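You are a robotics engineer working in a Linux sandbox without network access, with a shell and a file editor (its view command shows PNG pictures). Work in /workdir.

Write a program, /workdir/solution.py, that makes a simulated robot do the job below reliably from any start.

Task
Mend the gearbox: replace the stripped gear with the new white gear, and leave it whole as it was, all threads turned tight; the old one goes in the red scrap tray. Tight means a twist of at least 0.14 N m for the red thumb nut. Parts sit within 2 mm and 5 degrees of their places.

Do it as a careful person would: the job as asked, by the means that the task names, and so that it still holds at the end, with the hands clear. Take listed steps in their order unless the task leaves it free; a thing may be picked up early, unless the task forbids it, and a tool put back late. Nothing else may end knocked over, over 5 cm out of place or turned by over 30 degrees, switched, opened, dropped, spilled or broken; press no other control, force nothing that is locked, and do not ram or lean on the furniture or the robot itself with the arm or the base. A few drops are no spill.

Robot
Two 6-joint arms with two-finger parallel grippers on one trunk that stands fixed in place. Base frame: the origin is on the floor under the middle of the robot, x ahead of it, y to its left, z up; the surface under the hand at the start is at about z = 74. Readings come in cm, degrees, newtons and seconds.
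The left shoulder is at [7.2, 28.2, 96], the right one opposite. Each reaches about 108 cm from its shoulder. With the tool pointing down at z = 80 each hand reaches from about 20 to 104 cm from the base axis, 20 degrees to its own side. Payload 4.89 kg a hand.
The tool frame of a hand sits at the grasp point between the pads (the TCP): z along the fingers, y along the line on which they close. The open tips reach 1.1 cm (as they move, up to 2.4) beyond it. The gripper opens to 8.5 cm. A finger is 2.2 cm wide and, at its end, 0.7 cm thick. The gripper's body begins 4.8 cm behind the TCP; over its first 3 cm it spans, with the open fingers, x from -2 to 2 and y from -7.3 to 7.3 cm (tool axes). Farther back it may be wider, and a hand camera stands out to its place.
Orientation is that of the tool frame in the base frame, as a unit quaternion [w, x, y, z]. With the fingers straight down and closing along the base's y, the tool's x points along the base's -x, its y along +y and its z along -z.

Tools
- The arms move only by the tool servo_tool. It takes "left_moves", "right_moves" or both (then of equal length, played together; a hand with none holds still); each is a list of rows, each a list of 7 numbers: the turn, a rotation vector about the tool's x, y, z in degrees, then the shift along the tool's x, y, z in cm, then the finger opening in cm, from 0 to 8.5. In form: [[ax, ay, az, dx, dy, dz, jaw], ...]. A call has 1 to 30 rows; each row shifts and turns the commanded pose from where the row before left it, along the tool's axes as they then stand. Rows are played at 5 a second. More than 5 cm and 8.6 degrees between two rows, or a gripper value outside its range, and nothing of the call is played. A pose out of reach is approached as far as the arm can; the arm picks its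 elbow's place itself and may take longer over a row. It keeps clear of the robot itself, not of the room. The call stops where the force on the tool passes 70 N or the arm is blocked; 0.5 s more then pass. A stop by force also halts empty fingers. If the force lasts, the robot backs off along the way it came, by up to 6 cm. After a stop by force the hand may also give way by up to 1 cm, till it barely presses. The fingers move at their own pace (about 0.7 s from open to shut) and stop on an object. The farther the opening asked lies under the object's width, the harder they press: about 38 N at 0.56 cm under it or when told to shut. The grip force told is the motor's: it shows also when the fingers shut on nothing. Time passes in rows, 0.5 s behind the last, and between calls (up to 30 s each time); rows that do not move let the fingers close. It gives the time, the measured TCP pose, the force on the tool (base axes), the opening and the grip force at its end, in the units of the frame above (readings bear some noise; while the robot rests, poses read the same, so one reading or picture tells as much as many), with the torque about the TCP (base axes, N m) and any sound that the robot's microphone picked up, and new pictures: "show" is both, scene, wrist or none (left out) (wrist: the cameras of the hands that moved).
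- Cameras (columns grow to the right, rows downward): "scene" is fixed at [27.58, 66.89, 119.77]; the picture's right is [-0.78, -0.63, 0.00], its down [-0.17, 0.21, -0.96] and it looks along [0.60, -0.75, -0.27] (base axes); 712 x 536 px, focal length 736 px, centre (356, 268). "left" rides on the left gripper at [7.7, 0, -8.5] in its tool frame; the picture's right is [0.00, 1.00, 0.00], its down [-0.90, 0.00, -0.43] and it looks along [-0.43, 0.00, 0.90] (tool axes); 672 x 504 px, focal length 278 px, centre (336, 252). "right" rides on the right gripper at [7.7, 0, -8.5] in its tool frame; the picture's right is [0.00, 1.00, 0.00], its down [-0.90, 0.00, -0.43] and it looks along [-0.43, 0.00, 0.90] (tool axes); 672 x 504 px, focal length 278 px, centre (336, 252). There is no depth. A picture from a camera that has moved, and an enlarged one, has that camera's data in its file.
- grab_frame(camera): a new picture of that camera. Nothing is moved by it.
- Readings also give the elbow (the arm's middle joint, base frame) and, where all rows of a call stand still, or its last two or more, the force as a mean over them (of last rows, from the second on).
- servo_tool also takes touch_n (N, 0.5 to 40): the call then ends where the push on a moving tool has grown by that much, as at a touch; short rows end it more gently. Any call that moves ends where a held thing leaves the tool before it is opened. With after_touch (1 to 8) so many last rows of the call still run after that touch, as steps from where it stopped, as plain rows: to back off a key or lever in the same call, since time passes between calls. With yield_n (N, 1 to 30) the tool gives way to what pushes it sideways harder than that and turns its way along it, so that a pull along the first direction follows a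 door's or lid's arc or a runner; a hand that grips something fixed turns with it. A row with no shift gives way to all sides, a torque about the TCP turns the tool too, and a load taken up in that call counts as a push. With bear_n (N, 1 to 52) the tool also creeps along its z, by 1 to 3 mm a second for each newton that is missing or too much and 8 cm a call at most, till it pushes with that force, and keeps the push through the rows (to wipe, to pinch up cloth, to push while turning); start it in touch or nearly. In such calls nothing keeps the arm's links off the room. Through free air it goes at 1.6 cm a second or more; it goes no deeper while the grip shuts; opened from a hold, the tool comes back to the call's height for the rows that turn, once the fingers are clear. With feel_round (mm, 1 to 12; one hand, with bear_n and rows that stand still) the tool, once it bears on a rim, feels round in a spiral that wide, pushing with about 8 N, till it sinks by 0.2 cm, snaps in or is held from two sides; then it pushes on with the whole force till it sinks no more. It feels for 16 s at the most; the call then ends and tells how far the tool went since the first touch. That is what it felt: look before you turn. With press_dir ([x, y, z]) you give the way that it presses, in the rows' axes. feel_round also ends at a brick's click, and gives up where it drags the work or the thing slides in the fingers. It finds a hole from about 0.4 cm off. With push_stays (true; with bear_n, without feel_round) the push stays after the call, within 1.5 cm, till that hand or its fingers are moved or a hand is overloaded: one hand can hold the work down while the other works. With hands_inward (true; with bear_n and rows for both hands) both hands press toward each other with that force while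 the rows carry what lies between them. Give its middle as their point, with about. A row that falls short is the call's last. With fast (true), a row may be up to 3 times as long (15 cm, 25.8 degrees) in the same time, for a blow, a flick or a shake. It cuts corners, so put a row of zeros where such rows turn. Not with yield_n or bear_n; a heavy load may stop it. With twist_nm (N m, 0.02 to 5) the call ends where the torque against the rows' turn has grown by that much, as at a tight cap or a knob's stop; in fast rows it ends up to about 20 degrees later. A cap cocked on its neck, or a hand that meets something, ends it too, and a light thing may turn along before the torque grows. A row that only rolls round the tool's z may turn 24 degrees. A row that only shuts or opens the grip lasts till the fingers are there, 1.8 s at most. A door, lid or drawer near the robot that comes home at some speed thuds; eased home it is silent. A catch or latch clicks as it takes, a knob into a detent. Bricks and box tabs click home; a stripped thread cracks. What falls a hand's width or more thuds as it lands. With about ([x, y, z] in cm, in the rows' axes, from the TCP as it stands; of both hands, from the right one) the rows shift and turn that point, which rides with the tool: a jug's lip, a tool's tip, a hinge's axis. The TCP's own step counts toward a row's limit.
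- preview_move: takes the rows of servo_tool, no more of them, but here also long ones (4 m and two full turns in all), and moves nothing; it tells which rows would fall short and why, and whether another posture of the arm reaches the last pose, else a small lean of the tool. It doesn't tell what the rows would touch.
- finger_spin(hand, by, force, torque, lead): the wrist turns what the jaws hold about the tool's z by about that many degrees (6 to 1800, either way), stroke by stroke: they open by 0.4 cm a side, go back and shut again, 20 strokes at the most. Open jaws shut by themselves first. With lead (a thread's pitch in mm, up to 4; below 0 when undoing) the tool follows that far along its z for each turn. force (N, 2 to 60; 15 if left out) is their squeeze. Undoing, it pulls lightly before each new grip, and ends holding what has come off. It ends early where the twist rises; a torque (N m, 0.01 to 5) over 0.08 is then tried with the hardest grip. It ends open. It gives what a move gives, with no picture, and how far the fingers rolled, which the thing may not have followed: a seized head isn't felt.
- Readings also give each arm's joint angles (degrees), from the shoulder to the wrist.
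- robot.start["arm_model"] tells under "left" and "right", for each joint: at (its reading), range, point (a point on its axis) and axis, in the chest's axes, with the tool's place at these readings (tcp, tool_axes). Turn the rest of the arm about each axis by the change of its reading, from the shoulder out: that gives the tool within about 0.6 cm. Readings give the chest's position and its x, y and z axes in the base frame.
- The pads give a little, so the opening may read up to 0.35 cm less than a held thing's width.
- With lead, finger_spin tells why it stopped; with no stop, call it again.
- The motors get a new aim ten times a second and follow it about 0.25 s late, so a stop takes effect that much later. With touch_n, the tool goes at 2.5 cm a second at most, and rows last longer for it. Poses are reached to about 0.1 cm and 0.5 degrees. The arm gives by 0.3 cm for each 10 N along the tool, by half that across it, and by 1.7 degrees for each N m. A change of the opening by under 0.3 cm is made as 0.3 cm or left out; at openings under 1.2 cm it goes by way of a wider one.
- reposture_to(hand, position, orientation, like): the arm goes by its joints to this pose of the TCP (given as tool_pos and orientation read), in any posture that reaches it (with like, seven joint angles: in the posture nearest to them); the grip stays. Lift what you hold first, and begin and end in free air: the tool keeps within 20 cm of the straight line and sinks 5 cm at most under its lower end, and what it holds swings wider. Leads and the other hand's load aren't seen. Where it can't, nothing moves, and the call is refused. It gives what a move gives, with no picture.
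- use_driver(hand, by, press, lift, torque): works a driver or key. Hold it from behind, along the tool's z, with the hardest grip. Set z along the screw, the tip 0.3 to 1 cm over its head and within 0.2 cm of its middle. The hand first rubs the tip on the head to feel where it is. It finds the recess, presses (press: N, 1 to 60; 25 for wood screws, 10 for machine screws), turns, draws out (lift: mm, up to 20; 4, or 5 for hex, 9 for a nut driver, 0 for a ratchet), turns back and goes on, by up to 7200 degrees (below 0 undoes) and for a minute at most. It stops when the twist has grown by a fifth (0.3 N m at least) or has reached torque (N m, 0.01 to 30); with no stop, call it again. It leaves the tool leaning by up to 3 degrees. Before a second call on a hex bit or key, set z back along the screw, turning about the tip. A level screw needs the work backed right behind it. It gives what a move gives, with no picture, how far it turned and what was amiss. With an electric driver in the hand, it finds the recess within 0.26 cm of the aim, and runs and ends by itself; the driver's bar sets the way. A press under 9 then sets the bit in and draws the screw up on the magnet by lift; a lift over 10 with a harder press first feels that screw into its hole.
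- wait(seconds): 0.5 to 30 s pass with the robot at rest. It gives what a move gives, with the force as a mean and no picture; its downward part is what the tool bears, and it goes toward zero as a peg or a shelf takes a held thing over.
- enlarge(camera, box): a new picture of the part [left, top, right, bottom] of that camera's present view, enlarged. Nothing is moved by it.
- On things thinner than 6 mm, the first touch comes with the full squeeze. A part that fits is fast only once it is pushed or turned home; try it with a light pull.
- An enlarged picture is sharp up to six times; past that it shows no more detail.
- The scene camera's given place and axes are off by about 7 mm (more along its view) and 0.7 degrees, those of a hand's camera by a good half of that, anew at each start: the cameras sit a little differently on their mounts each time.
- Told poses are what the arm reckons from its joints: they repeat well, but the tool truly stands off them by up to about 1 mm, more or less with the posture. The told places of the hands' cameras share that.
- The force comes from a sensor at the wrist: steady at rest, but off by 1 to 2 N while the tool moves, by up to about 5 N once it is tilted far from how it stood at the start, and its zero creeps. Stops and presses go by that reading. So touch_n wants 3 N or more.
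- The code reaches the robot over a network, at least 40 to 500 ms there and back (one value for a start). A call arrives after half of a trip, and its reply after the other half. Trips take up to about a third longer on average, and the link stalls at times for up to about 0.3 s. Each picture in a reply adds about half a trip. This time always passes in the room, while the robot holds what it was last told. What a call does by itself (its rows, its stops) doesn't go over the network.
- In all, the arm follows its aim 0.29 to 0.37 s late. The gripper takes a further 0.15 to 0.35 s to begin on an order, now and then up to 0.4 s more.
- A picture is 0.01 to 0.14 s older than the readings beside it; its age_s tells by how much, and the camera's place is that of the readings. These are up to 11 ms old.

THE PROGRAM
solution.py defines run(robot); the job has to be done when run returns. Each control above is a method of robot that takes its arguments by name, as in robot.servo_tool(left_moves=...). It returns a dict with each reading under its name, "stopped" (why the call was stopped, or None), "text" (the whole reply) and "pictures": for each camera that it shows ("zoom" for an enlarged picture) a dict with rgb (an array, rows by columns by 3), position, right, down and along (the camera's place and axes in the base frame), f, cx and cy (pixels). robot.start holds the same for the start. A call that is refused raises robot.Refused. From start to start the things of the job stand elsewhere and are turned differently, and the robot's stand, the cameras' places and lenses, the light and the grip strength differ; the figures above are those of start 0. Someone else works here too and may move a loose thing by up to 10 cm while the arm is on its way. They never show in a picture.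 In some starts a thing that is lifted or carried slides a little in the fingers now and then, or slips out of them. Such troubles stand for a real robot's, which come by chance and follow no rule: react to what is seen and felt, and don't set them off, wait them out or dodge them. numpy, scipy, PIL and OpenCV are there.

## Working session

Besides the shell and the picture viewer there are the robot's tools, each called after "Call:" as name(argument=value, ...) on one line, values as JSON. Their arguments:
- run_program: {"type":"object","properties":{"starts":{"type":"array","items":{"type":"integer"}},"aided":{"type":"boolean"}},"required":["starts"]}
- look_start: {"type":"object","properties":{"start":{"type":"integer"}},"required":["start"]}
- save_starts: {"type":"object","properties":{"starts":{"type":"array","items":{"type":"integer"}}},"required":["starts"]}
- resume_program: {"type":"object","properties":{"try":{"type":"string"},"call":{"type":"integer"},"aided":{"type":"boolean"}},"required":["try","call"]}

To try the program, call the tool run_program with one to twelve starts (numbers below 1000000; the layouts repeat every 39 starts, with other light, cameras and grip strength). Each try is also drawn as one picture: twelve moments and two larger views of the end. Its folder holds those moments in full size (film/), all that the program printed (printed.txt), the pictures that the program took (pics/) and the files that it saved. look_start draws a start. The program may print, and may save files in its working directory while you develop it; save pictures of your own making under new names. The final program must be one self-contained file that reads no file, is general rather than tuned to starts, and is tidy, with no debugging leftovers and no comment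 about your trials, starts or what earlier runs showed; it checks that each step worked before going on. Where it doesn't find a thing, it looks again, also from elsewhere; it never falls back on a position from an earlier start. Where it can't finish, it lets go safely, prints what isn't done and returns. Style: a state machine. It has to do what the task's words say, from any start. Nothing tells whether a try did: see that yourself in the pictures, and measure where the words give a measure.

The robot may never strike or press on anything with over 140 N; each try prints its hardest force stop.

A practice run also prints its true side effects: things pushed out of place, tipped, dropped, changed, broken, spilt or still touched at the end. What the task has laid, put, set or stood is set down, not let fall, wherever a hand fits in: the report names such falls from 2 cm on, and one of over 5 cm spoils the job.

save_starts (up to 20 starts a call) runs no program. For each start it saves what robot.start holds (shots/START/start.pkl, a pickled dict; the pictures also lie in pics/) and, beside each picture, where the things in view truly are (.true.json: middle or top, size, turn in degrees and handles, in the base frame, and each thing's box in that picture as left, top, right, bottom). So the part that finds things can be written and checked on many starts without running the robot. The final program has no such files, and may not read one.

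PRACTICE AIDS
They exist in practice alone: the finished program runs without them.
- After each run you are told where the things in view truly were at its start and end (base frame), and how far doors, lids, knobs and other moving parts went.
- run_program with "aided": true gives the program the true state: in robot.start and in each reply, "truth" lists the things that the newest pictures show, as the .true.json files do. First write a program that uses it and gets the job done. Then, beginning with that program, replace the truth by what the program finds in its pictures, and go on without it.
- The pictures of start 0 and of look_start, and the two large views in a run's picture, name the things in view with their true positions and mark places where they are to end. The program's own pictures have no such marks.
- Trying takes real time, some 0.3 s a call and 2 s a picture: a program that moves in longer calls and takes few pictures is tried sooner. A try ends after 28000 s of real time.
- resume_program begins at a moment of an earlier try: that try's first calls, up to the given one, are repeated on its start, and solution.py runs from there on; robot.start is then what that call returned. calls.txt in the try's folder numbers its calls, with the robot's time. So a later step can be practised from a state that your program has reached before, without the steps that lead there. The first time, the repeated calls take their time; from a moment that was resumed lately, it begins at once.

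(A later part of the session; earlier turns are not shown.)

```bash
cd /workdir && wc -l src/*.py && cat src/c_job.py | sed -n 1,420p
```

```text
  636 src/a_vision.py
  217 src/b_arm.py
  785 src/c_job.py
 1638 total


# ---------------------------------------------------------------- parts

PITCH, THREAD_LENGTH = 0.08, 0.5
LEAST_LEAN, MOST_LEAN = -40, 70  # how far a hand may lean close to the table: camera down, camera up

Grasp = collections.namedtuple("Grasp", "cost hand width")


class Thing:
    def __init__(self, name, shape):
        self.name, self.shape, self.pose = name, shape, None


class Part(Thing):
    """A part of the gearbox: its seat, the tip that it goes over, and how it is gripped."""

    def __init__(self, name, shape, x, z, tip_z, width, finger_z):
        super().__init__(name, shape)
        self.seat, self.tip_z, self.mounted = pose((x, 0, z)), tip_z, True
        self.width, self.finger_z = width, finger_z
        self.hand_yaw = 0 if x >= 0 else 180  # fingers across the box, camera over its middle
        self.thread = THREAD_LENGTH if shape is NUT else 0.0
        self.turns_on = self.thread / PITCH
        self.proper = self.from_above(0, 0)
        self.grasps = sorted(self.all_grasps(), key=lambda grasp: grasp.cost)

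    def grasp_at(self, cost, tips, yaw, pitch, width, askew=0.0):
        hand = pose(yaw=self.hand_yaw + yaw) @ pose(tips, turn=(0, pitch, 0)) @ pose((askew, 0, finger_reach(width)))
        return Grasp(cost + 20 * abs(askew), hand, width)

    def from_above(self, yaw, pitch, aside=0.0):
        z = self.finger_z if abs(aside) < 2.5 else 0.15  # beyond its ribs the cover is thin
        tips = (aside, 0, z + 1.1 * abs(np.sin(np.radians(pitch))))
        return self.grasp_at(1.5 * abs(pitch) + 11 * np.sqrt(abs(aside)), tips, yaw, pitch, self.width)

    def by_the_rim(self, yaw, pitch, depth=0.4, askew=0.0):
        """A grasp for a part that has tumbled; it is the better the nearer to upright it can bring it."""
        width, z, aside = {NUT: (self.width, 1.0, 0), COVER: (self.width, 0.3, 8.4)}.get(self.shape, (5.05, 0.4, 0))
        deep = depth - 0.3 * (self.shape is NUT)
        tips = (aside - 0.4 * np.sin(np.radians(pitch)), 0, z - deep * np.cos(np.radians(pitch)))
        tilt_left = abs(pitch - np.clip(pitch, LEAST_LEAN, MOST_LEAN))
        return self.grasp_at(50 + 0.6 * tilt_left + 0.1 * abs(pitch) - 10 * depth, tips, yaw, pitch, width, askew)

    def all_grasps(self):
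        yaws, asides = (range(0, 360, 10), (0, -0.5, 0.5)) if self.shape.round else ((0, 180), range(-8, 9, 2))
        for yaw, pitch, aside in itertools.product(yaws, range(-20, 21, 10), asides):
            yield self.from_above(yaw, pitch, aside)
        for yaw, pitch in itertools.product(yaws, range(-170 if self.shape.round else 10, 181, 10)):
            for depth, askew in ((0.4, 0), (0.15, 0), (0.3, -0.6), (0.3, 0.6)):
                yield self.by_the_rim(yaw, pitch, depth, askew)

    def well_held(self, grip, width):
        return width == self.width and tilt_of(grip) < 12 and np.hypot(*grip[:2, 3]) < 1.5


# ---------------------------------------------------------------- the job

TABLE_Z = 74.0
STROKE = 312.0
TIGHT, AIMED_TWIST, TWIST_NOISE = 0.14, 0.24, 0.08
HOVER = 5.0
ATTEMPTS = 12
LIKE_ENOUGH = 0.6  # the share of its outline that a thing has to show to be recognised

# Where a hand goes to look over the table: ahead, to its own side, above the table, and its yaw.
LOOKOUTS = [(62, 4, 32, 0), (74, 10, 32, 0), (64, 24, 30, 0), (48, 10, 30, 0), (80, 16, 24, -90), (70, 8, 32, 90),
            (90, 6, 20, 90), (90, 20, 20, 0)]
SLEWS = (0, 30, -30, 60, -60)  # the ways in which a hand may lean, counted from its arm's heading
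RESTING_PLACE = (42, 33, 34)
# The poses from which a camera sights a nut: yaw, lean, and the hand's place as seen from the nut.
SIGHTING_POSES = [(0, (0, 0, 0), (-2, 0, 17)), (0, (-22, -8, 0), (0, 0, 7)), (0, (22, -8, 0), (0, 0, 7)),
                  (-90, (0, 0, 0), (7, -7, 6)), (-120, (0, -20, 0), (0, 0, 7)),
                  (120, (0, 0, 0), (0, 0, 6)), (90, (0, 0, 0), (7, 7, 6))]
# Shifts to try, in turn, when a bore lands beside its pin.
PROBES = [(0, 0)] * 2 + [(radius * np.cos(angle), radius * np.sin(angle)) for radius, count in ((0.13, 4), (0.24, 7))
                         for angle in np.linspace(0, 2 * np.pi, count, endpoint=False)]


class Job:
    """Each state is a method that does one step, checks it, and returns the next state."""

    def __init__(self, robot):
        self.arms = [Arm(robot, "right"), Arm(robot, "left")]
        self.box, self.tray = Thing("gearbox", bed_shape()), Thing("scrap tray", tray_shape())
        self.nuts = [Part(f"thumb nut at the {end} end", NUT, x, SEAT_Z["nut"], STUD_TIP_Z, 2.05, 0.3)
                     for end, x in (("motor", STUD_X), ("output", -STUD_X))]
        cover = Part("cover", COVER, 0, SEAT_Z["cover"], HUB_TOP_Z, 4.85, 0.35)
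        yellow = Part("yellow gear", output_gear_shape(), SHAFT_X["output"], SEAT_Z["output"], SHAFT_TIP_Z, 1.35, 1.2)
        green, self.stripped, self.white = (
            Part(f"{name} gear", gear_shape(colour), SHAFT_X[shaft], SEAT_Z[shaft], SHAFT_TIP_Z, 2.05, 0.95)
            for name, colour, shaft in (("green", "green", "second"), ("stripped", "tan", "first"),
                                        ("white", "grey", "first")))
        self.white.mounted = False
        self.parts = [*self.nuts, cover, yellow, green, self.stripped, self.white]
        self.agenda = [(part, "table") for part in (*self.nuts, cover, yellow, green)] + [(self.stripped, "tray")]
        self.agenda += [(part, "seat") for part in (self.white, green, yellow, cover, *self.nuts)]
        self.spots, self.clutter = np.zeros((0, 3)), np.zeros((0, 3))
        self.plan, self.failed_hands = None, []
        self.attempts, self.setbacks, self.ready = 0, 0, False

    def run(self):
        state = self.find_gearbox
        while state:
            try:
                state = state()
            except Trouble as trouble:
                print(f"{state.__name__}: {trouble}")
                state = self.recover(state)

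    def recover(self, state):
        """The state to go on with after trouble in the given one."""
        if state in (self.finish, self.give_up):
            return None
        if self.plan and state in (self.approach, self.grasp):
            self.failed_hands.append(self.plan.hand)
        if not self.ready or not self.agenda:
            return self.retry(state)
        return self.retry(self.park if self.arm.load and not self.part.mounted else self.locate)

    def retry(self, state):
        self.attempts += 1
        self.setbacks += 1
        return state if self.attempts < ATTEMPTS and self.setbacks < 5 * ATTEMPTS else self.give_up

    # What is known

    @property
    def part(self):
        return self.agenda[0][0]

    @property
    def destination(self):
        return self.agenda[0][1]

    @property
    def table_z(self):
        return TABLE_Z if self.box.pose is None else self.box.pose[2, 3] - BOARD_THICKNESS

    @property
    def clear_z(self):
        return self.table_z + BOARD_THICKNESS + HUB_TOP_Z + 1.0

    @property
    def front(self):
        """The way across the box that leads towards the robot."""
        return -np.sign(self.box.pose[0, 1]) * self.box.pose[:3, 1]

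    def ground_under(self, points):
        x, y, _ = apply(inverse(self.box.pose), points).T
        return self.table_z + BOARD_THICKNESS * ((np.abs(x) < 35.5) & (np.abs(y + 7) < 15.5))

    def seat_of(self, part):
        return self.box.pose @ part.seat

    def seated(self, part, slack=0.0):
        offset = inverse(self.seat_of(part)) @ part.pose
        return part.mounted and offset[2, 3] < 0.2 + 1.4 * slack and tilt_of(offset) < 5

    def in_tray(self, part):
        return np.all(np.abs(apply(inverse(self.tray.pose) @ part.pose, part.shape.middle)) < (4, 3, 2.5))

    def may_rest_at(self, thing, middles):
        """Which of the places are on or about the board, and no higher than what could bear the thing."""
        x, y, z = apply(inverse(self.box.pose), middles).T
        on_box = (np.abs(x) < 11) & (np.abs(y) < 5) & (thing is not self.tray)
        return (np.abs(x) < 40) & (np.abs(y) < 36) & (z > -1) & (z < np.where(on_box, 12, 3 + thing.shape.height))

    def assembly(self):
        shape = bed_shape()
        for part in self.parts:
            if part.mounted and not part.thread:
                shape.add(part.shape, part.seat[:3, 3])
        return shape

    def others(self, *things):
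        """The shapes and poses of all known things but these."""
        return [(other.shape, self.arm.hand @ self.arm.grip if other is self.arm.load else other.pose)
                for other in (self.box, self.tray, *self.parts) if other not in things and other.pose is not None]

    def obstacles(self, thing):
        return np.vstack([apply(frame, shape.hull()) for shape, frame in self.others(thing)])

    # Planning

    def station(self, arm, ahead, aside, height, yaw=0):
        side = np.sign(arm.shoulder[1])
        return arm.within_reach(pose((ahead, side * aside, self.table_z + height), side * yaw))

    def nearest_arm(self, frame):
        return min(self.arms, key=lambda arm: np.linalg.norm(arm.shoulder - frame[:3, 3]))

    def can_visit(self, arm, hand):
        """Whether the arm gets to the pose from above, leaning neither at the other arm nor out behind the board."""
        wrist, hover = apply(hand, UP * arm.hand_length), hand @ pose(UP * HOVER)
        behind = (self.box.pose[:3, 3] - [wrist, hand[:3, 3]]) @ self.front
        way = [hand, hover, shifted(hover, UP * max(0, self.clear_z + 3.7 - hover[2, 3]))]
        return (np.sign(arm.shoulder[1]) * wrist[1] > -20 and behind[0] < max(9, behind[1]) + 1
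                and all(arm.reaches(frame) for frame in way))

    def choose(self, arm, options):
        """Of grasps in the order of their cost, the best one that has room for the open hand, or None."""
        things, fixtures, best = self.obstacles(self.part), apply(self.box.pose, BOARD.points), None
        for cost, hand, width in options:
            if best and cost >= best.cost:
                break
            if not self.can_visit(arm, hand):
                continue
            body, back = hand_and_camera_shape(width + SLACK), inverse(hand)
            corners = apply(inverse(self.box.pose) @ hand, np.vstack([body.corners(), hand_shape(width).corners()]))
            room = (BOARD.distance(corners) > 0.03) * 5 * body.distance(apply(back, fixtures))
            for way_out in (0, HOVER / 2, HOVER):
                room = room and min(room, body.distance(apply(back, things) - UP * way_out))
            cost += 30 * max(0.0, 0.7 - room) + abs(wrap(yaw_of(hand) - yaw_of(arm.aim))) / 60
            cost += 25 * sum(not differ(hand, failed, 1.5, 25) for failed in self.failed_hands)
            if room > 0.1 and (not best or cost < best.cost):
                best = Grasp(cost, hand, width)
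        return best

    def plan_grasp(self, arm, part):
        if part.mounted:
            hand = pose(part.pose[:3, 3], yaw_of(self.box.pose)) @ part.proper.hand
            return part.proper._replace(hand=hand) if self.can_visit(arm, hand) else None
        options = (grasp._replace(hand=part.pose @ grasp.hand) for grasp in part.grasps)
        return self.choose(arm, (grasp for grasp in options if tilt_of(grasp.hand) < 3 - LEAST_LEAN))

    def plan_parking(self, grip, lead_in=()):
        """A free spot, and the hand's pose that sets its load down there in such a grip, as upright as it can.

        The lead-in lists poses, as seen from that one, which the hand has to pass on its way.
        """
        arm, part, tumbled = self.arm, self.part, tilt_of(self.arm.grip) > 25
        most = MOST_LEAN - 6 * (part.shape is NUT)  # a nut is so low that the wrist would touch the table
        lean = most if tilt_of(grip) > 165 else np.clip(-pitch_of(grip), LEAST_LEAN, most)
        things, clutter, table = (cKDTree(points[:, :2]) for points in (self.obstacles(part), self.clutter, self.spots))
        wish = self.seat_of(part)[:3, 3] + (24 if part.shape is COVER else 14) * self.front
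        underside, middle = arm.underside(grip), apply(grip, part.shape.middle)
        spots = sorted(self.spots, key=lambda spot: np.linalg.norm(spot - wish))
        demands = [(4.5, lean), (2.6, lean), (1.0, lean), (1.0, 0.7 * lean)] if tumbled else [(2.6, 0), (1.0, 0)]
        for (margin, lean), spot in itertools.product(demands, spots):
            if tumbled:
                hands = [pose(yaw=arm.heading(pose(spot)) + by) @ pose(turn=(0, lean, 0)) for by in SLEWS]
            else:
                hands = [arm.holding(pose(yaw=yaw_of(self.box.pose) + by)) for by in (0, 180)]
            for hand in hands:
                hand = shifted(hand, spot - [*apply(hand, middle)[:2], apply(hand, underside)[:, 2].min()])
                footprint = apply(hand, underside)[::5, :2]
                way = [shifted(hand, UP * 0.2), *(hand @ step for step in lead_in)]
                if (min(things.query(footprint)[0].min() - 0.6, clutter.query(footprint)[0].min()) > margin
                        and table.query(footprint)[0].max() < 4
                        and (tumbled or all(self.can_visit(either, pose(spot)) for either in self.arms))
                        and all(self.can_visit(arm, frame) for frame in way)
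                        and all(self.choose(arm, [Grasp(0, frame, arm.width)]) for frame in way)):
                    return spot, hand
        self.note_free_table()
        raise Trouble(f"there is no free place for the {part.name}")

    def plan_scrapping(self, arm):
        """The hand's pose for setting the stripped gear into the tray; it leans only if it has to."""
        floor = apply(self.tray.pose, UP * TRAY_FLOOR)
        inwards = unit((arm.shoulder - floor) * FLAT)
        options = []
        for by, lean in ((0, 0), (0.7, 0), (0.7, 6), (0.7, 12), (0.7, 18), (0.7, 26)):
            place = floor + by * inwards + UP * self.stripped.shape.radius * np.sin(np.radians(lean))
            frame = pose(place, turn=lean * np.cross(UP, inwards)) @ pose(yaw=yaw_of(self.tray.pose))
            options += [Grasp(by + lean, arm.holding(frame @ pose(yaw=yaw)), arm.width) for yaw in range(0, 360, 30)]
        best = self.choose(arm, options)
        if not best:
            raise Trouble("the scrap tray is out of reach")
        return best.hand

    def can_deliver(self, arm, grip, width):
        if self.destination == "table":
            return True
        if not self.part.well_held(grip, width):
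            return False
        if self.destination == "tray":
            return arm is self.nearest_arm(self.tray.pose)
        return self.can_visit(arm, self.seat_of(self.part) @ inverse(self.squared(grip)))

    def squared(self, grip):
        """The same grip, with the part counted as turned to face the hand as it does in the box."""
        off, period = yaw_of(grip) + self.part.hand_yaw, self.part.shape.period
        return grip @ pose(yaw=-period * round(off / period) if period else -off)

    # Moving

    def use(self, arm):
        """Work with this arm from now on; the other one makes room."""
        for other in self.arms:
            if other is not arm:
                self.rest(other)
        self.arm = arm

    def rest(self, arm):
        place = self.station(arm, *RESTING_PLACE)
        if np.linalg.norm((arm.aim - place)[:3, 3]) > 1:
            arm.travel(place, self.clear_z, WIDE_OPEN)

    def travel(self, goal, jaw=WIDE_OPEN):
        self.arm.travel(goal, self.clear_z, SHUT if self.arm.load else jaw)

    def descend(self, hand, jaw):
        self.arm.move(hand @ pose(UP * 3), jaw)
        if self.arm.move(hand, step=0.4, touch_n=6) and self.arm.hand[2, 3] > hand[2, 3] + 0.25:
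            self.arm.move(hand @ pose(UP * HOVER), step=1.5)
            raise Trouble(f"the hand touched something on its way to the {self.part.name}")

    def set_down(self, hand):
        """Lower the load till it touches, and let go if that is about at the given pose of the hand."""
        self.arm.move(shifted(hand, UP * 0.5), step=0.4, touch_n=5)
        touched = self.arm.move(shifted(hand, UP * -1.5), step=0.12, touch_n=4)
        if not touched or self.arm.hand[2, 3] > hand[2, 3] + 0.7 + 0.2 * self.attempts:
            raise Trouble(f"no free surface was felt for the {self.part.name}")
        self.let_go()

    def let_go(self):
        self.part.pose = self.arm.hand @ self.arm.grip
        self.arm.release()
        self.arm.back_off(HOVER)

    # Looking

    def note(self, thing, view, frame, score):
        """Believe a fit if it is good enough; returns whether it was."""
        shape = thing.shape
        if score < LIKE_ENOUGH or view.share_in_sight(shape, frame) < 0.3 or view.colour_share(shape, frame) < 0.6:
            return False
        if thing in (self.stripped, self.white) and view.looks_worn(frame) != (thing is self.stripped):
            return False
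        thing.pose = self.grounded(view, shape, self.levelled(view, frame, score) if thing is self.tray else frame)
        if thing in self.parts:
            offset = inverse(self.seat_of(thing)) @ frame
            thing.mounted = np.hypot(*offset[:2, 3]) < 0.4 and -0.5 < offset[2, 3] < 1.2 and tilt_of(offset) < 15
        return True

    def grounded(self, view, shape, frame):
        """The pose, drawn towards the camera as far as it was sunk into the table or the board."""
        points, ray = apply(frame, shape.points), view.camera[:3, 3] - frame[:3, 3]
        return shifted(frame, ray / ray[2] * max(0.0, *(self.ground_under(points) - points[:, 2])))

    def levelled(self, view, frame, score):
        """The tray's pose as standing flat on the table or the board, unless that fits clearly worse."""
        places = (view.on_plane(view.project(frame[None, :3, 3]), self.table_z + z)[0] for z in (0, BOARD_THICKNESS))
        fits = [fit(view, self.tray.shape, pose(place, yaw_of(frame)), [0.5, 0.5, 0, 0, 0, 2]) for place in places]
        return max((frame, score - 0.08), *fits, key=lambda result: result[1])[0]

    def confirm(self, thing):
        """Whether a close look shows the thing much as it is believed to lie; renews its pose."""
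        shape = thing.shape
        view = self.arm.view(apply(thing.pose, shape.middle), shape.radius + 0.9, self.others(thing))
        spread = [0.25, 0.25, 0.25, 4, 4, {0: 0, 30: 10}.get(shape.period, 2)]
        return self.note(thing, view, *fit_near_or_far(view, shape, thing.pose, spread))

    def recognise(self, thing, guess):
        """Whether a close look shows the thing, lying any way up, near a guess; renews its pose."""
        def allowed(middles):
            return (view.apart(middles, middle) < 0.8 + 0.2 * shape.radius) & self.may_rest_at(thing, middles)

        shape, middle = thing.shape, apply(guess, thing.shape.middle)
        view = self.arm.view(middle, shape.radius + 1.4, self.others(thing))
        options = search(view, shape, self.table_z + np.arange(0.8, 12.5, 1.4), allowed)
        options = distinct(options, 12, lambda one, other: shape.differs(one, other, 2.0, 25))
        frame, score = identify(view, shape, [guess, *options])
        return (allowed(apply(frame, [shape.middle]))[0] and view.tells(shape, frame)
                and view.weakest_share(shape, frame) > LIKE_ENOUGH and self.note(thing, view, frame, score))

    def look_around(self, thing):
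        """Look for a thing in all that the camera sees."""
        def allowed(middles):
            return np.all([self.may_rest_at(thing, middles), *(view.apart(middles, twin) > 1.5 for twin in twins)], 0)

        view = self.arm.view(blockers=self.others(thing))
        twins = [apply(frame, shape.middle) for shape, frame in self.others(thing)
                 if shape.radius == thing.shape.radius]
        options = search(view, thing.shape, self.table_z + np.array([1.0, 2.6, 7.5, 10.5]), allowed)
        options = distinct(options, 3, lambda one, other: view.apart(one[:3, 3], other[:3, 3]) > 2.5)
        return any(self.recognise(thing, guess) for guess in options)

    def lookouts(self, thing):
        """Arms and poses to look from: first over the thing's last known place, then all over the table."""
        arms = [self.arm] + [arm for arm in self.arms if arm is not self.arm and not self.arm.load]
        if thing.pose is not None:
            arm = self.arm if self.arm.load else self.nearest_arm(thing.pose)
            for yaw in np.roll((0, 110, -110), self.attempts // 2):
                yield arm, arm.within_reach(pose((*thing.pose[:2, 3], self.table_z + 20), yaw) @ pose((3, 0, 0)))
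        for lookout, arm in itertools.product(LOOKOUTS, arms):
            yield arm, self.station(arm, *lookout)

    def find(self, thing):
        if self.attempts < 2 and self.look_around(thing):
            return
        for arm, hand in self.lookouts(thing):
            self.use(arm)
            self.travel(hand)
            if self.look_around(thing):
                return
        raise Trouble(f"the {thing.name} was not found")

    def still_there(self, part):
        if part.mounted:
            self.locate_box(part)
        return (not part.mounted and self.recognise(part, part.pose)) or self.confirm(part)

    def locate_box(self, near):
        """Renew the pose of the box, which stands loose, from a look at it around a part's seat."""
        shape = self.assembly()
        blockers = self.others(self.box, *(part for part in self.parts if part.mounted and not part.thread))
        for doubt in (0.15, 0.8):
            view = self.arm.view(self.seat_of(near)[:3, 3] - 3 * self.arm.hand[:3, 0], 7 + 3 * doubt, blockers)
            frame, score = fit(view, shape, self.box.pose, [doubt, doubt, 0.1, 0, 0, 4 * doubt])
            if score > 0.5:
                self.move_box(frame)
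                return True
        return False

    def move_box(self, frame):
        for part in self.parts:
```

```bash
cd /workdir && sed -n 420,790p src/c_job.py
```

```text
        for part in self.parts:
            if part.mounted:
                part.pose = frame @ (part.seat if part.pose is None else inverse(self.box.pose) @ part.pose)
        self.box.pose = frame

    def measure_grip(self):
        """See how the part sits in the fingers; returns whether it was recognised there."""
        arm, shape = self.arm, self.part.shape
        guess = arm.hand @ arm.grip
        view = arm.view(apply(guess, shape.middle), shape.radius + 1.0, self.others(self.part))
        spread = [0.2, 0.07, 0.2, 1, 6, {0: 1, 30: 10}.get(shape.period, 1.5)]
        frame, score = fit_near_or_far(view, shape, guess, spread, arm.hand[:3, :3])
        arm.grip = self.squared(inverse(arm.hand) @ frame if score > 0.5 else arm.grip)
        self.part.pose = arm.hand @ arm.grip
        return score > 0.5

    def note_free_table(self):
        """Note the places in sight in front of the box, and all edges, as of things that lie there."""
        self.travel(self.arm.within_reach(pose(self.box.pose[:3, 3] + 14 * self.front + UP * 30)))
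        view = self.arm.view(blockers=self.others())
        foot = self.box.pose[:3, 3] - UP * BOARD_THICKNESS
        spots = np.array([foot + out * self.front + along * self.box.pose[:3, 0]
                          for out in range(13, 28) for along in range(-28, 29)])
        edges = view.on_plane(view.edges[view.edge_strengths > 0.09], self.table_z)
        self.spots, self.clutter = spots[view.shows(spots)], edges[view.shows(edges)]

    # States: getting ready

    def find_gearbox(self):
        shape = closed_box_shape()
        self.use(self.arms[self.attempts % 2])
        for lookout in LOOKOUTS:
            self.travel(self.station(self.arm, *lookout))
            z = self.table_z + BOARD_THICKNESS + SEAT_Z["cover"] + shape.middle[2]
            options = search(self.arm.view(), shape, [z], lambda middles: np.abs(middles[:, 1]) < 45)
            for guess in distinct(options, 3, lambda one, other: shape.differs(one, other, 3.0, 90)):
                view = self.arm.view(guess[:3, 3], shape.radius)
                frame, score = fit(view, shape, guess, [0.4, 0.4, 0.6, 0.5, 0.5, 2])
                if score > 0.5 and view.colour_share(shape, frame) > 0.9:
                    self.move_box(pose(frame[:3, 3] - UP * SEAT_Z["cover"], yaw_of(frame)))
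                    return self.calibrate
        raise Trouble("the gearbox was not found")

    def calibrate(self):
        """Each hand sights the nut on its side from all round, to learn how its camera sits."""
        for arm in self.arms:
            self.use(arm)
            nut = min(self.nuts, key=lambda nut: np.linalg.norm(nut.pose[:3, 3] - arm.shoulder))
            top, sightings = apply(nut.pose, UP * NUT.height), []
            for yaw, lean, place in SIGHTING_POSES:
                self.travel(arm.within_reach(pose(top, turn=lean) @ pose(yaw=yaw) @ pose(place)))
                doubt = 0.5 if len(sightings) < 5 else 0.2
                view = arm.view(top, NUT.radius + 4 * doubt)
                frame, score = fit(view, NUT, pose(top - UP * NUT.height), [doubt, doubt, doubt, 1, 1, 10])
                if score > 0.5:
                    sightings.append((arm.hand, view.told, apply(inverse(view.camera) @ frame, UP * NUT.height)))
                    top = arm.calibrate(sightings, top)
            if len(sightings) < len(SIGHTING_POSES) - 1:
                raise Trouble(f"the {arm.side} camera did not get enough sightings of the {nut.name}")
            self.move_box(shifted(self.box.pose, top - apply(nut.pose, UP * NUT.height)))
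            if not self.locate_box(nut):
                raise Trouble("the gearbox was not recognised")
        return self.survey_table

    def survey_table(self):
        self.note_free_table()
        self.find(self.tray)
        self.find(self.white)
        self.ready, self.attempts = True, 0
        return self.approach

    # States: taking a part

    def locate(self):
        """Look for a part that is not where, or not as, it was believed to be."""
        if self.arm.load:
            self.let_go()
        if not (self.part.mounted and self.confirm(self.part)):
            self.part.mounted = False
            self.find(self.part)
        return self.approach

    def approach(self):
        """Hover over the part and see that it still lies as the hand means to take it."""
        def cost(arm):
            grasp = plans[arm]
            direct = self.can_deliver(arm, inverse(grasp.hand) @ part.pose, grasp.width)
            return grasp.cost - 20 * direct - 0.5 * min(arm.spare_reach(grasp.hand), 20) - 1.5 * (arm is self.arm)

        part, self.plan = self.part, None
        for _ in range(5):
            plans = {arm: grasp for arm in self.arms if (grasp := self.plan_grasp(arm, part))}
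            if not plans:
                if self.destination == "tray" and self.in_tray(part):
                    return self.next_part
                return self.push if part.shape is COVER and self.attempts % 2 else self.drag
            self.use(min(plans, key=cost))
            meant = self.plan = plans[self.arm]
            self.travel(meant.hand @ pose(UP * (HOVER - 1 if part.mounted else HOVER)), meant.width + SLACK)
            if not self.still_there(part):
                raise Trouble(f"the {part.name} was not seen where it had been")
            if self.destination == "seat" and self.seated(part, part.thread):
                return self.check
            self.plan = self.plan_grasp(self.arm, part)
            if self.plan and not differ(self.plan.hand, meant.hand, 1.0, 16):
                return self.unscrew if part.thread and part.mounted else self.grasp
        raise Trouble(f"the {part.name} could not be approached")

    def touch_down(self, tips, depth):
        """Lower the shut fingers to a depth below a place; returns whether they touched anything."""
        place = np.add(tips, UP * finger_reach(SHUT))
        arm = self.nearest_arm(pose(place))
        plan = self.choose(arm, [Grasp(0, pose(place, yaw), SHUT) for yaw in range(0, 360, 15)])
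        if self.part.mounted or not plan:
            raise Trouble(f"no hand can get at the {self.part.name}")
        self.use(arm)
        self.travel(shifted(plan.hand, UP * 2), SHUT)
        return arm.move(shifted(plan.hand, UP * -depth), step=0.2, touch_n=5)

    def drag(self):
        """Press on a part that is hemmed in, and draw it away from what is around it."""
        part = self.part
        middle, hull = apply(part.pose, part.shape.middle), apply(part.pose, part.shape.hull())
        away = (middle - self.obstacles(part)) * FLAT
        away = unit((away / np.linalg.norm(away, axis=1, keepdims=True) ** 4).sum(0))
        if self.touch_down([*(middle + 0.35 * min(part.shape.radius, 2.4) * away)[:2], hull[:, 2].max()], 3):
            self.arm.play([(shifted(self.arm.aim, by * away), SHUT) for by in np.linspace(0, 3, 20)], bear_n=6)
        self.arm.back_off(HOVER)
        return self.retry(self.locate)

    def push(self):
        """Push the cover lengthwise, so that an end of it stands clear of the box."""
        cover = self.part
        along = cover.pose[:3, 0] * np.sign((cover.pose - self.box.pose)[:3, 3] @ cover.pose[:3, 0])
        end, way = apply(cover.pose, UP * 0.25) - COVER_HALF_LENGTH * along, unit(along * FLAT)
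        tips = end - 2.2 * way
        tips[2] = max(tips[2] - 0.7, self.ground_under(tips) + 0.15)
        self.touch_down(tips, 0)
        self.arm.move(shifted(self.arm.aim, 5 * way), step=0.3, touch_n=12)
        self.arm.back_off(HOVER)
        return self.retry(self.locate)

    def grasp(self):
        self.descend(self.plan.hand, self.plan.width + SLACK)
        self.arm.take(self.part, self.plan.width)
        return self.lift

    def wound(self, nut, roll):
        """The pose for gripping a nut on its stud with the wrist rolled by so much."""
        hand = pose(nut.pose[:3, 3]) @ nut.proper.hand
        return hand @ pose(yaw=roll - self.arm.wrist_roll(hand))

    def unscrew(self):
        """Undo a nut stroke by stroke, and pull lightly at the last one to feel that it is off."""
        arm, nut = self.arm, self.part
        start, loose, rise = self.wound(nut, -STROKE / 2), nut.width + SLACK, UP * PITCH * STROKE / 360
        self.descend(start, loose)
        idle_force = arm.force[2]
        while nut.turns_on + 0.3 > STROKE / 360:
            end = start @ pose(yaw=STROKE)
            higher = shifted(end, rise)
            arm.take(nut, nut.width)
            arm.play(arm.rolling(start, STROKE, SHUT) + arm.pause(end, SHUT, 1) + arm.pause(end, loose, 1)
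                     + arm.pause(higher, loose, 1) + arm.rolling(higher, -STROKE, loose))
            arm.load, start, nut.pose = None, shifted(start, rise), shifted(nut.pose, rise)
            nut.turns_on = max(0.0, nut.turns_on - STROKE / 360)
        arm.take(nut, nut.width)
        pulled = start @ pose(UP * 0.12)
        tested = pulled @ pose(UP * 0.3, STROKE)
        arm.play([(pulled, SHUT)] + arm.rolling(pulled, STROKE, SHUT) + arm.pause(tested, SHUT, 6))
        nut.turns_on = 0.0
        if arm.force[2] < idle_force - 1.5:
            arm.move(start @ pose(UP * 0.05, STROKE), step=0.15)
            raise Trouble(f"the {nut.name} still holds on its thread")
        return self.lift

    def lift(self):
        """Draw the part out gently, so that nothing comes along with it."""
        arm, part, start = self.arm, self.part, self.arm.aim
        way = self.box.pose[2, 3] + part.tip_z + 0.6 - part.pose[2, 3] if part.mounted else 2.0
        goal = start @ pose(UP * way)
        for _ in range(3):
            if not arm.move(goal, step=0.3, touch_n=4.5):
                part.mounted = False
                arm.move(arm.raised(goal, self.clear_z), step=2.5)
                return self.carry
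        arm.move(start, step=0.2, touch_n=8)
        arm.release()
        raise Trouble(f"the {part.name} is stuck")

    # States: putting a part

    def carry(self):
        """Deliver the part, or set it on the table for a better grip or for the other hand."""
        arm = self.arm
        if not self.measure_grip() or self.destination == "table" or not self.can_deliver(arm, arm.grip, arm.width):
            return self.park
        return self.scrap if self.destination == "tray" else self.insert

    def park(self):
        if self.part.shape is COVER and tilt_of(self.arm.grip) > MOST_LEAN:
            return self.turn_over
        for _ in range(2):
            grip = self.arm.grip
            spot, hand = self.plan_parking(grip)
            self.travel(shifted(hand, UP * 3))
            self.measure_grip()
            if not self.part.shape.differs(grip, self.arm.grip, 0.3, 4):
                break
        self.spots = self.spots[np.linalg.norm(self.spots - spot, axis=1) > 1.5]
        self.set_down(hand)
        return self.check

    def turn_over(self):
        """Stand the cover on its far end and lower it flat, while it pivots between the fingers."""
        arm, cover = self.arm, self.part
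        end = np.sign(inverse(arm.grip)[0, 3])
        yaw, hinge = 90 - 90 * end, pose((-end * COVER_HALF_LENGTH, 0, 0))
        flat_grip = inverse(cover.by_the_rim(yaw, 0).hand)
        shares = np.linspace(1, 0, 50)
        tilts, leans = shares * (-pitch_of(arm.grip) % 360 - MOST_LEAN), np.minimum(1.6 * shares, 1) * MOST_LEAN
        arc = np.array([flat_grip @ hinge @ pose(turn=(0, -end * tilt, 0)) @ inverse(hinge)
                        @ cover.by_the_rim(yaw, tilt + lean).hand for tilt, lean in zip(tilts, leans)])
        arc = self.plan_parking(flat_grip, [shifted(arc[0], UP * 15), *arc[:40:8]])[1] @ arc
        self.travel(shifted(arc[0], UP * 2))
        arm.move(shifted(arc[0], UP * -0.8), step=0.15, touch_n=5)
        off = (arm.aim - arc[0])[:3, 3]
        arm.play([(shifted(hand, share * off + (1 - share) * 0.5 * UP), SHUT) for hand, share in zip(arc, shares)])
        arm.grip = flat_grip
        self.set_down(arc[-1])
        return self.check

    def scrap(self):
        for _ in range(4):
            hand, believed = self.plan_scrapping(self.arm), self.tray.pose
            self.travel(shifted(hand, UP * 4))
            if not self.confirm(self.tray):
                self.find(self.tray)
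                return self.retry(self.carry)
            if not self.tray.shape.differs(self.tray.pose, believed, 0.7, 10):
                break
        self.set_down(hand)
        return self.check

    def insert(self):
        """Lower the part over its pin; feel for the bore and for a gap between the teeth."""
        arm, part = self.arm, self.part
        over = arm.raised(arm.holding(self.seat_of(part)), self.clear_z)
        self.travel(shifted(over, 5 * self.front))
        if not self.locate_box(part) or not self.measure_grip():
            raise Trouble(f"the {part.name} and the gearbox were not both recognised")
        rest = self.seat_of(part) @ pose(UP * part.thread)
        entry = self.box.pose[2, 3] + part.tip_z - rest[2, 3]
        arm.move(arm.holding(rest @ pose(UP * (self.clear_z - rest[2, 3]))))
        gap, yaw, probes = entry + 0.4, 0.0, list(PROBES)
        shift = probes.pop(0)
        while probes and yaw < 40 and tilt_of(arm.grip) < 20:
            arm.move(arm.holding(rest @ pose((*shift, gap + 0.3), yaw)), step=1)
            before = np.inf
            while 0.2 < gap < before - 0.12:
                arm.move(arm.holding(rest @ pose((*shift, -0.12), yaw)), step=0.2, touch_n=6)
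                before, gap = gap, (inverse(rest) @ arm.hand @ arm.grip)[2, 3]
            if gap <= 0.2:
                part.mounted = True
                self.let_go()
                return self.check
            self.measure_grip()
            gap = (inverse(rest) @ arm.hand @ arm.grip)[2, 3]
            if gap > entry - 0.4 or part.shape is COVER:
                shift = probes.pop(0)
            else:
                yaw += 4.0
        arm.move(arm.raised(arm.aim, self.clear_z), step=0.3)
        raise Trouble(f"the {part.name} did not go home")

    def check(self):
        """See where the part has come to lie; take it again if that is not where it belongs."""
        part = self.part
        if not self.still_there(part):
            self.locate()
        if self.destination == "tray" and self.in_tray(part):
            return self.next_part
        if self.destination == "table" and part.pose[2, 3] < self.table_z + 1 and tilt_of(part.pose) < 25:
            return self.next_part
        if self.destination == "seat" and self.seated(part, part.thread):
            return self.tighten if part.thread else self.next_part
        return self.retry(self.approach)

    def tighten(self):
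        """Run the nut down stroke by stroke till it is snug, turn it tight, and see that it is down."""
        arm, nut = self.arm, self.part
        start, loose, twist = self.wound(nut, STROKE / 2), nut.width + SLACK, 0.0
        home = self.seat_of(nut) @ nut.proper.hand
        self.descend(start, loose)
        for _ in range(12):
            pushed, idle = start @ pose(UP * -0.12), arm.twist
            arm.take(nut, nut.width)
            pace = 24 if nut.turns_on + 1.5 < nut.thread / PITCH else 12
            snug = arm.play([(pushed, SHUT)] + arm.rolling(pushed, -STROKE, SHUT, pace), twist_nm=0.12)
            snug = snug or arm.twist - idle > TIGHT
            nut.turns_on += (STROKE / 2 - arm.wrist_roll(arm.aim)) / 360
            start = shifted(start, UP * max(home[2, 3] - start[2, 3], -PITCH * STROKE / 360))
            arm.release()
            arm.move(start, loose)
            if snug and (twist := self.torque_up(nut, start)) > TIGHT + 0.04:
                break
        arm.move(home @ pose(UP * (HOVER - 1)), step=1.5)
        nut.pose = self.seat_of(nut)
        if twist <= TIGHT + 0.04 or not self.still_there(nut) or not self.seated(nut):
            nut.turns_on = 0.0
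            self.agenda.insert(0, (nut, "table"))
            raise Trouble(f"the {nut.name} did not go down tight on the cover")
        print(f"The {nut.name} is tight at {twist:.2f} N m.")
        return self.next_part

    def torque_up(self, nut, start):
        """Turn a snug nut on in small steps up to the twist aimed at; returns the most that it bore."""
        arm = self.arm
        idle, twists, most = arm.mean_twist(6), [0.0], 0.0
        arm.take(nut, nut.width)
        while most < AIMED_TWIST and len(twists) < 15:
            arm.move(arm.aim @ pose(yaw=-6))
            twists.append(arm.twist - idle)
            most = max(most, np.mean(twists[-2:]), twists[-1] - TWIST_NOISE)
        arm.release()
        arm.move(start)
        return most

    # States: ending

    def next_part(self):
        self.agenda.pop(0)
        self.attempts, self.failed_hands = 0, []
        return self.approach if self.agenda else self.inspect

    def inspect(self):
        """See that the stripped gear still lies in the tray."""
        arm, hand = next(self.lookouts(self.tray))
        self.use(arm)
        self.travel(hand)
        for thing in (self.tray, self.stripped):
            if not self.confirm(thing):
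                self.find(thing)
        if self.in_tray(self.stripped):
            return self.finish
        self.agenda.append((self.stripped, "tray"))
        return self.retry(self.approach)

    def finish(self):
        for arm in self.arms:
            self.rest(arm)
        print("The gearbox is mended, and the stripped gear lies in the scrap tray.")

    def give_up(self):
        steps = [f"the {part.name} to the {place}" for part, place in self.agenda] or ["the last look at the tray"]
        print(f"Not done: {'; '.join(steps)}.")
        if self.arm.load and self.part.mounted:
            self.let_go()
        elif self.arm.load:
            self.park()
        for arm in self.arms:
            self.rest(arm)


def run(robot):
    Job(robot).run()
```

```bash
cd /workdir && cat src/b_arm.py
```

```text
# ---------------------------------------------------------------- arms

TOOL_TO_HAND = pose(turn=(0, 180, 0))
WIDE_OPEN, SHUT = 8.5, 0.0
SLACK = 1.0  # how much wider than a part the fingers open


class Trouble(Exception):
    """A step did not work out; the job may look again and retry it."""


class Arm:
    """One arm with its gripper and its camera. All poses are those of the hand's frame."""

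    def __init__(self, robot, side):
        self.robot, self.side = robot, side
        self.load, self.grip, self.width = None, np.eye(4), 0.0  # the held part, its pose in the hand, its width
        self._read(robot.start)
        self.aim, self.jaw = self.hand, min(self.opening, WIDE_OPEN)

        self.lens = robot.start["pictures"][side]
        self.mount = inverse(self.hand) @ told_camera(self.lens)
        self.mount_error, self.camera_shift = np.eye(4), np.zeros(3)

        model = robot.start["arm_model"][side]
        joints, axes = np.array(model["point"]), np.array(model["axis"])
        self.shoulder = joints[0] + robot.start["chest position"]
        self.span = np.linalg.norm(np.cross(joints[[3, 4]] - joints[[1, 3]], axes[1]), axis=1).sum()
        self.side_offset = (joints[6] - joints[0]) @ axes[1]
        self.wrist_link = abs((joints[6] - joints[4]) @ axes[5])
        self.hand_length = abs((joints[5] - model["tcp"]) @ axes[6])

    def _read(self, reply):
        w, x, y, z = reply[f"{self.side}_orientation"]
        turn = Rotation.from_quat([x, y, z, w]).as_rotvec(degrees=True)
        self.hand = pose(reply[f"{self.side}_tool_pos"], turn=turn) @ TOOL_TO_HAND
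        self.opening = reply[f"{self.side}_opening"]
        self.force = np.array(reply.get(f"{self.side}_mean force", reply[f"{self.side}_wrist_force"]))
        self.twist = reply[f"{self.side}_wrist_torque"][2]

    # Reach

    def _posture(self, hand):
        """The arm's heading at a pose, and how far upper arm and forearm have to stretch."""
        wrist = apply(hand, UP * self.hand_length) - self.shoulder
        sine = np.clip(self.side_offset / np.hypot(*wrist[:2]), -1, 1)
        heading = np.arctan2(wrist[1], wrist[0]) - np.arcsin(sine)
        across = np.array([-np.sin(heading), np.cos(heading), 0])
        stretch = wrist - self.side_offset * across - self.wrist_link * unit(np.cross(across, hand[:3, 2]))
        return np.degrees(heading), np.linalg.norm(stretch)

    def spare_reach(self, hand):
        return self.span - 0.2 - self._posture(hand)[1]

    def heading(self, hand):
        return self._posture(hand)[0]

    def wrist_roll(self, hand):
        return wrap(yaw_of(hand) - self.heading(hand))

    def reaches(self, hand):
        return self.spare_reach(hand) > tilt_of(hand) / 40 and abs(self.wrist_roll(hand)) < 168 - tilt_of(hand) / 4

    def within_reach(self, hand):
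        """The pose, drawn towards the shoulder as far as it takes to reach it with ease."""
        inwards = unit((self.shoulder - hand[:3, 3]) * FLAT)
        options = [shifted(hand, by * inwards) for by in range(40)]
        return next((option for option in options if self.spare_reach(option) > 1), options[-1])

    # Moving

    def play(self, waypoints, **guard):
        """Go through (pose, jaw) pairs, one row each. Returns whether the guard ended the move."""
        for first in range(0, len(waypoints), 30):
            rows, start, aim = [], self.aim, self.aim
            for goal, jaw in waypoints[first:first + 30]:
                step = TOOL_TO_HAND @ inverse(aim) @ goal @ TOOL_TO_HAND
                rows.append(np.round([*turn_of(step), *step[:3, 3], jaw], 4).tolist())
                aim = goal
            try:
                reply = self.robot.servo_tool(**{f"{self.side}_moves": rows}, **guard)
            except self.robot.Refused as refusal:
                raise Trouble(f"a move was refused: {refusal}") from refusal
            self._read(reply)
            self.jaw, stop = jaw, reply["stopped"] or ""
            self._reckon_aim(aim, not stop and np.linalg.norm((aim - start)[:2, 3]) > 2)
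            if self.load and jaw == SHUT and ("left the tool" in stop or not self.feels_width()):
                part, self.load = self.load, None
                part.pose = self.hand @ self.grip
                raise Trouble(f"the {part.name} left the fingers")
            if stop:
                if not guard or "asked" not in stop:
                    raise Trouble(stop)
                return True
        return False

    def _reckon_aim(self, aim, moved_freely):
        """Rows add up on the commanded pose, which is not told: keep its estimate near the readings."""
        trust = 0.7 if moved_freely else 1.0
        shift = np.clip(trust * (aim - self.hand)[:3, 3], -0.09, 0.09)
        turn = np.clip(trust * turn_of(inverse(self.hand) @ aim), -0.45, 0.45)
        self.aim = shifted(self.hand, shift) @ pose(turn=turn)

    def pause(self, at, jaw, rows=2):
        return [(at, jaw)] * rows

    def rolling(self, start, by, jaw, step=24):
        count = int(np.ceil(abs(by) / step))
        return [(start @ pose(yaw=by * k / count), jaw) for k in range(1, count + 1)]

    def move(self, goal, jaw=None, step=4.5, **guard):
        """Go straight to a pose, turning the way that the wrist allows."""
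        jaw = self.jaw if jaw is None else jaw
        ends = []
        for frame in (self.aim, goal):
            yaw = self.heading(frame) + self.wrist_roll(frame)
            ends.append(np.r_[frame[:3, 3], turn_of(frame @ pose(yaw=-yaw)), yaw])
        way = ends[1] - ends[0]
        count = int(max(np.linalg.norm(way[:3]) / step, np.linalg.norm(way[3:6]) / 4)) + 1
        ahead = way[6] - np.clip(way[6], -6 * count, 6 * count)
        ends[0][6] += ahead
        waypoints = self.rolling(self.aim, ahead, jaw, step=20)
        waypoints += [(pose(at[:3], turn=at[3:6]) @ pose(yaw=at[6]), jaw) for at in np.linspace(*ends, count + 1)[1:]]
        stopped = self.play(waypoints + self.pause(goal, jaw), **guard)
        if not stopped and np.linalg.norm((self.hand - goal)[:3, 3]) > 0.7:
            raise Trouble(f"the {self.side} hand fell short of its goal")
        return stopped

    def back_off(self, way):
        self.move(self.aim @ pose(UP * way), step=1.5)

    def travel(self, goal, clear_z, jaw=None):
        """Rise till fingers and load are above clear_z, go across, and come down to a pose."""
        swinging = tilt_of(self.aim) + tilt_of(goal) > 30
        start, end = (self.raised(frame, clear_z, swinging) for frame in (self.aim, goal))
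        if start[2, 3] > self.aim[2, 3] + 0.3:
            self.move(start, step=3)
        self.move(end, jaw)
        if end[2, 3] > goal[2, 3]:
            self.move(goal, step=3)

    def underside(self, grip):
        """Points of the fingers and of the load in such a grip, in the hand's frame."""
        points = hand_shape(self.opening).corners()
        points = points[points[:, 2] < 0]
        return np.vstack([points, apply(grip, self.load.shape.hull())]) if self.load else points

    def raised(self, hand, clear_z, swinging=False):
        points = self.underside(self.grip)
        lowest = hand[2, 3] - np.linalg.norm(points, axis=1).max() if swinging else apply(hand, points)[:, 2].min()
        return shifted(hand, UP * max(0.0, clear_z - lowest))

    # Holding

    def feels_width(self):
        return -0.45 < self.opening - self.width < 0.35

    def take(self, part, width):
        self.width = width
        self.play(self.pause(self.aim, SHUT, 3))
        if not self.feels_width():
            self.release()
            raise Trouble(f"the fingers did not close on the {part.name}")
        self.load, self.grip = part, inverse(self.hand) @ part.pose

    def release(self):
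        self.load = None
        self.play(self.pause(self.aim, self.width + SLACK, 1))

    def holding(self, frame):
        """The hand's pose that puts its load at a pose."""
        return frame @ inverse(self.grip)

    def mean_twist(self, readings=4):
        twists = [self.twist]
        while len(twists) < readings:
            self._read(self.robot.wait(seconds=0.5))
            twists.append(self.twist)
        return np.mean(twists)

    # Seeing

    def view(self, middle=None, radius=0.0, blockers=()):
        """A picture of all that the camera sees, or an enlarged one of a ball."""
        if middle is None:
            picture = self.robot.grab_frame(camera=self.side)["pictures"][self.side]
        else:
            local = apply(inverse(self.hand @ self.mount @ self.mount_error), middle)
            scale, size = self.lens["f"] / max(local[2], 1.0), np.array(self.lens["rgb"].shape[1::-1])
            half = np.rint(size * np.clip(scale * radius / size[1], 1 / 12, 1 / 2))
            centre = np.rint(local[:2] * scale + [self.lens["cx"], self.lens["cy"]]).clip(half, size - half)
            box = [int(edge) for edge in (*(centre - half), *(centre + half))]
            picture = self.robot.enlarge(camera=self.side, box=box)["pictures"]["zoom"]
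        camera = shifted(told_camera(picture), self.camera_shift) @ self.mount_error
        return View(picture, camera, [(hand_shape(self.opening), self.hand), *blockers])

    def calibrate(self, sightings, guess):
        """Find how the camera truly sits from sightings of one point; returns that point.

        A sighting is the hand's pose, the camera's told pose and the point in the camera's frame.
        """
        def misses(unknown):
            error, point = pose(unknown[:3], turn=unknown[3:6]), guess + unknown[6:]
            rows = [unknown[:6] / 0.5, unknown[6:] / 2]
            for _, told, seen in sightings:
                miss, ray = apply(inverse(told @ error), point) - seen, unit(seen)
                rows += [np.cross(miss, ray) / 0.02, [miss @ ray / 0.2]]
            return np.concatenate(rows)

        best = least_squares(misses, np.zeros(9), loss="soft_l1", f_scale=2).x
        self.mount_error = pose(best[:3], turn=best[3:6])
        lever = np.vstack([np.c_[-np.eye(3), hand[:3, :3]] for hand, _, _ in sightings] + [0.3 * np.eye(3, 6)])
        apart = np.concatenate([(told - hand)[:3, 3] for hand, told, _ in sightings] + [np.zeros(3)])
        self.camera_shift = np.linalg.lstsq(lever, apart, rcond=None)[0][:3]
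        return guess + best[6:] + self.camera_shift
```

```bash
cd /workdir && ls runs | tail -12; cat dev/lg.sh; cat dev/st.sh; cat build.sh
```

```text
019_start93
019_start94
019_start95
019_start96
020_start100
020_start101
020_start102
020_start103
020_start117
020_start124
020_start98
020_start99
#!/bin/bash
# usage: lg.sh run from to
awk -v a=$2 -v b=$3 '/^  [0-9]+ /{n=$1} n>=a && n<=b' /workdir/runs/$1/log.txt | sed 's/, /,/g; s/stopped in row/row/; s/the force on the tool changed by.*/TOUCH/; s/thumb nut at the //' | cut -c1-${4:-190}
#!/bin/bash
# compact state sequence
grep '^==\|^PRINT' /workdir/runs/$1/log.txt | grep -v measure_grip | sed 's/thumb nut at the //; s/ end//; s/ gear//' | awk '/^PRINT/{printf " !%s", $2; next} {k=$3" "$4; if(k!=p){printf "\n%s:", k; p=k}; n=$(NF-1); gsub(/[][]/,"",n); printf " %s%s", substr($2,1,5), n}'; echo
#!/bin/bash
cd /workdir
cat src/a_vision.py src/b_arm.py src/c_job.py > solution.py
[ "$1" = final ] || cat dev/harness.py "$@" >> solution.py
python -c "import ast;ast.parse(open('/workdir/solution.py').read())" && wc -l solution.py
```

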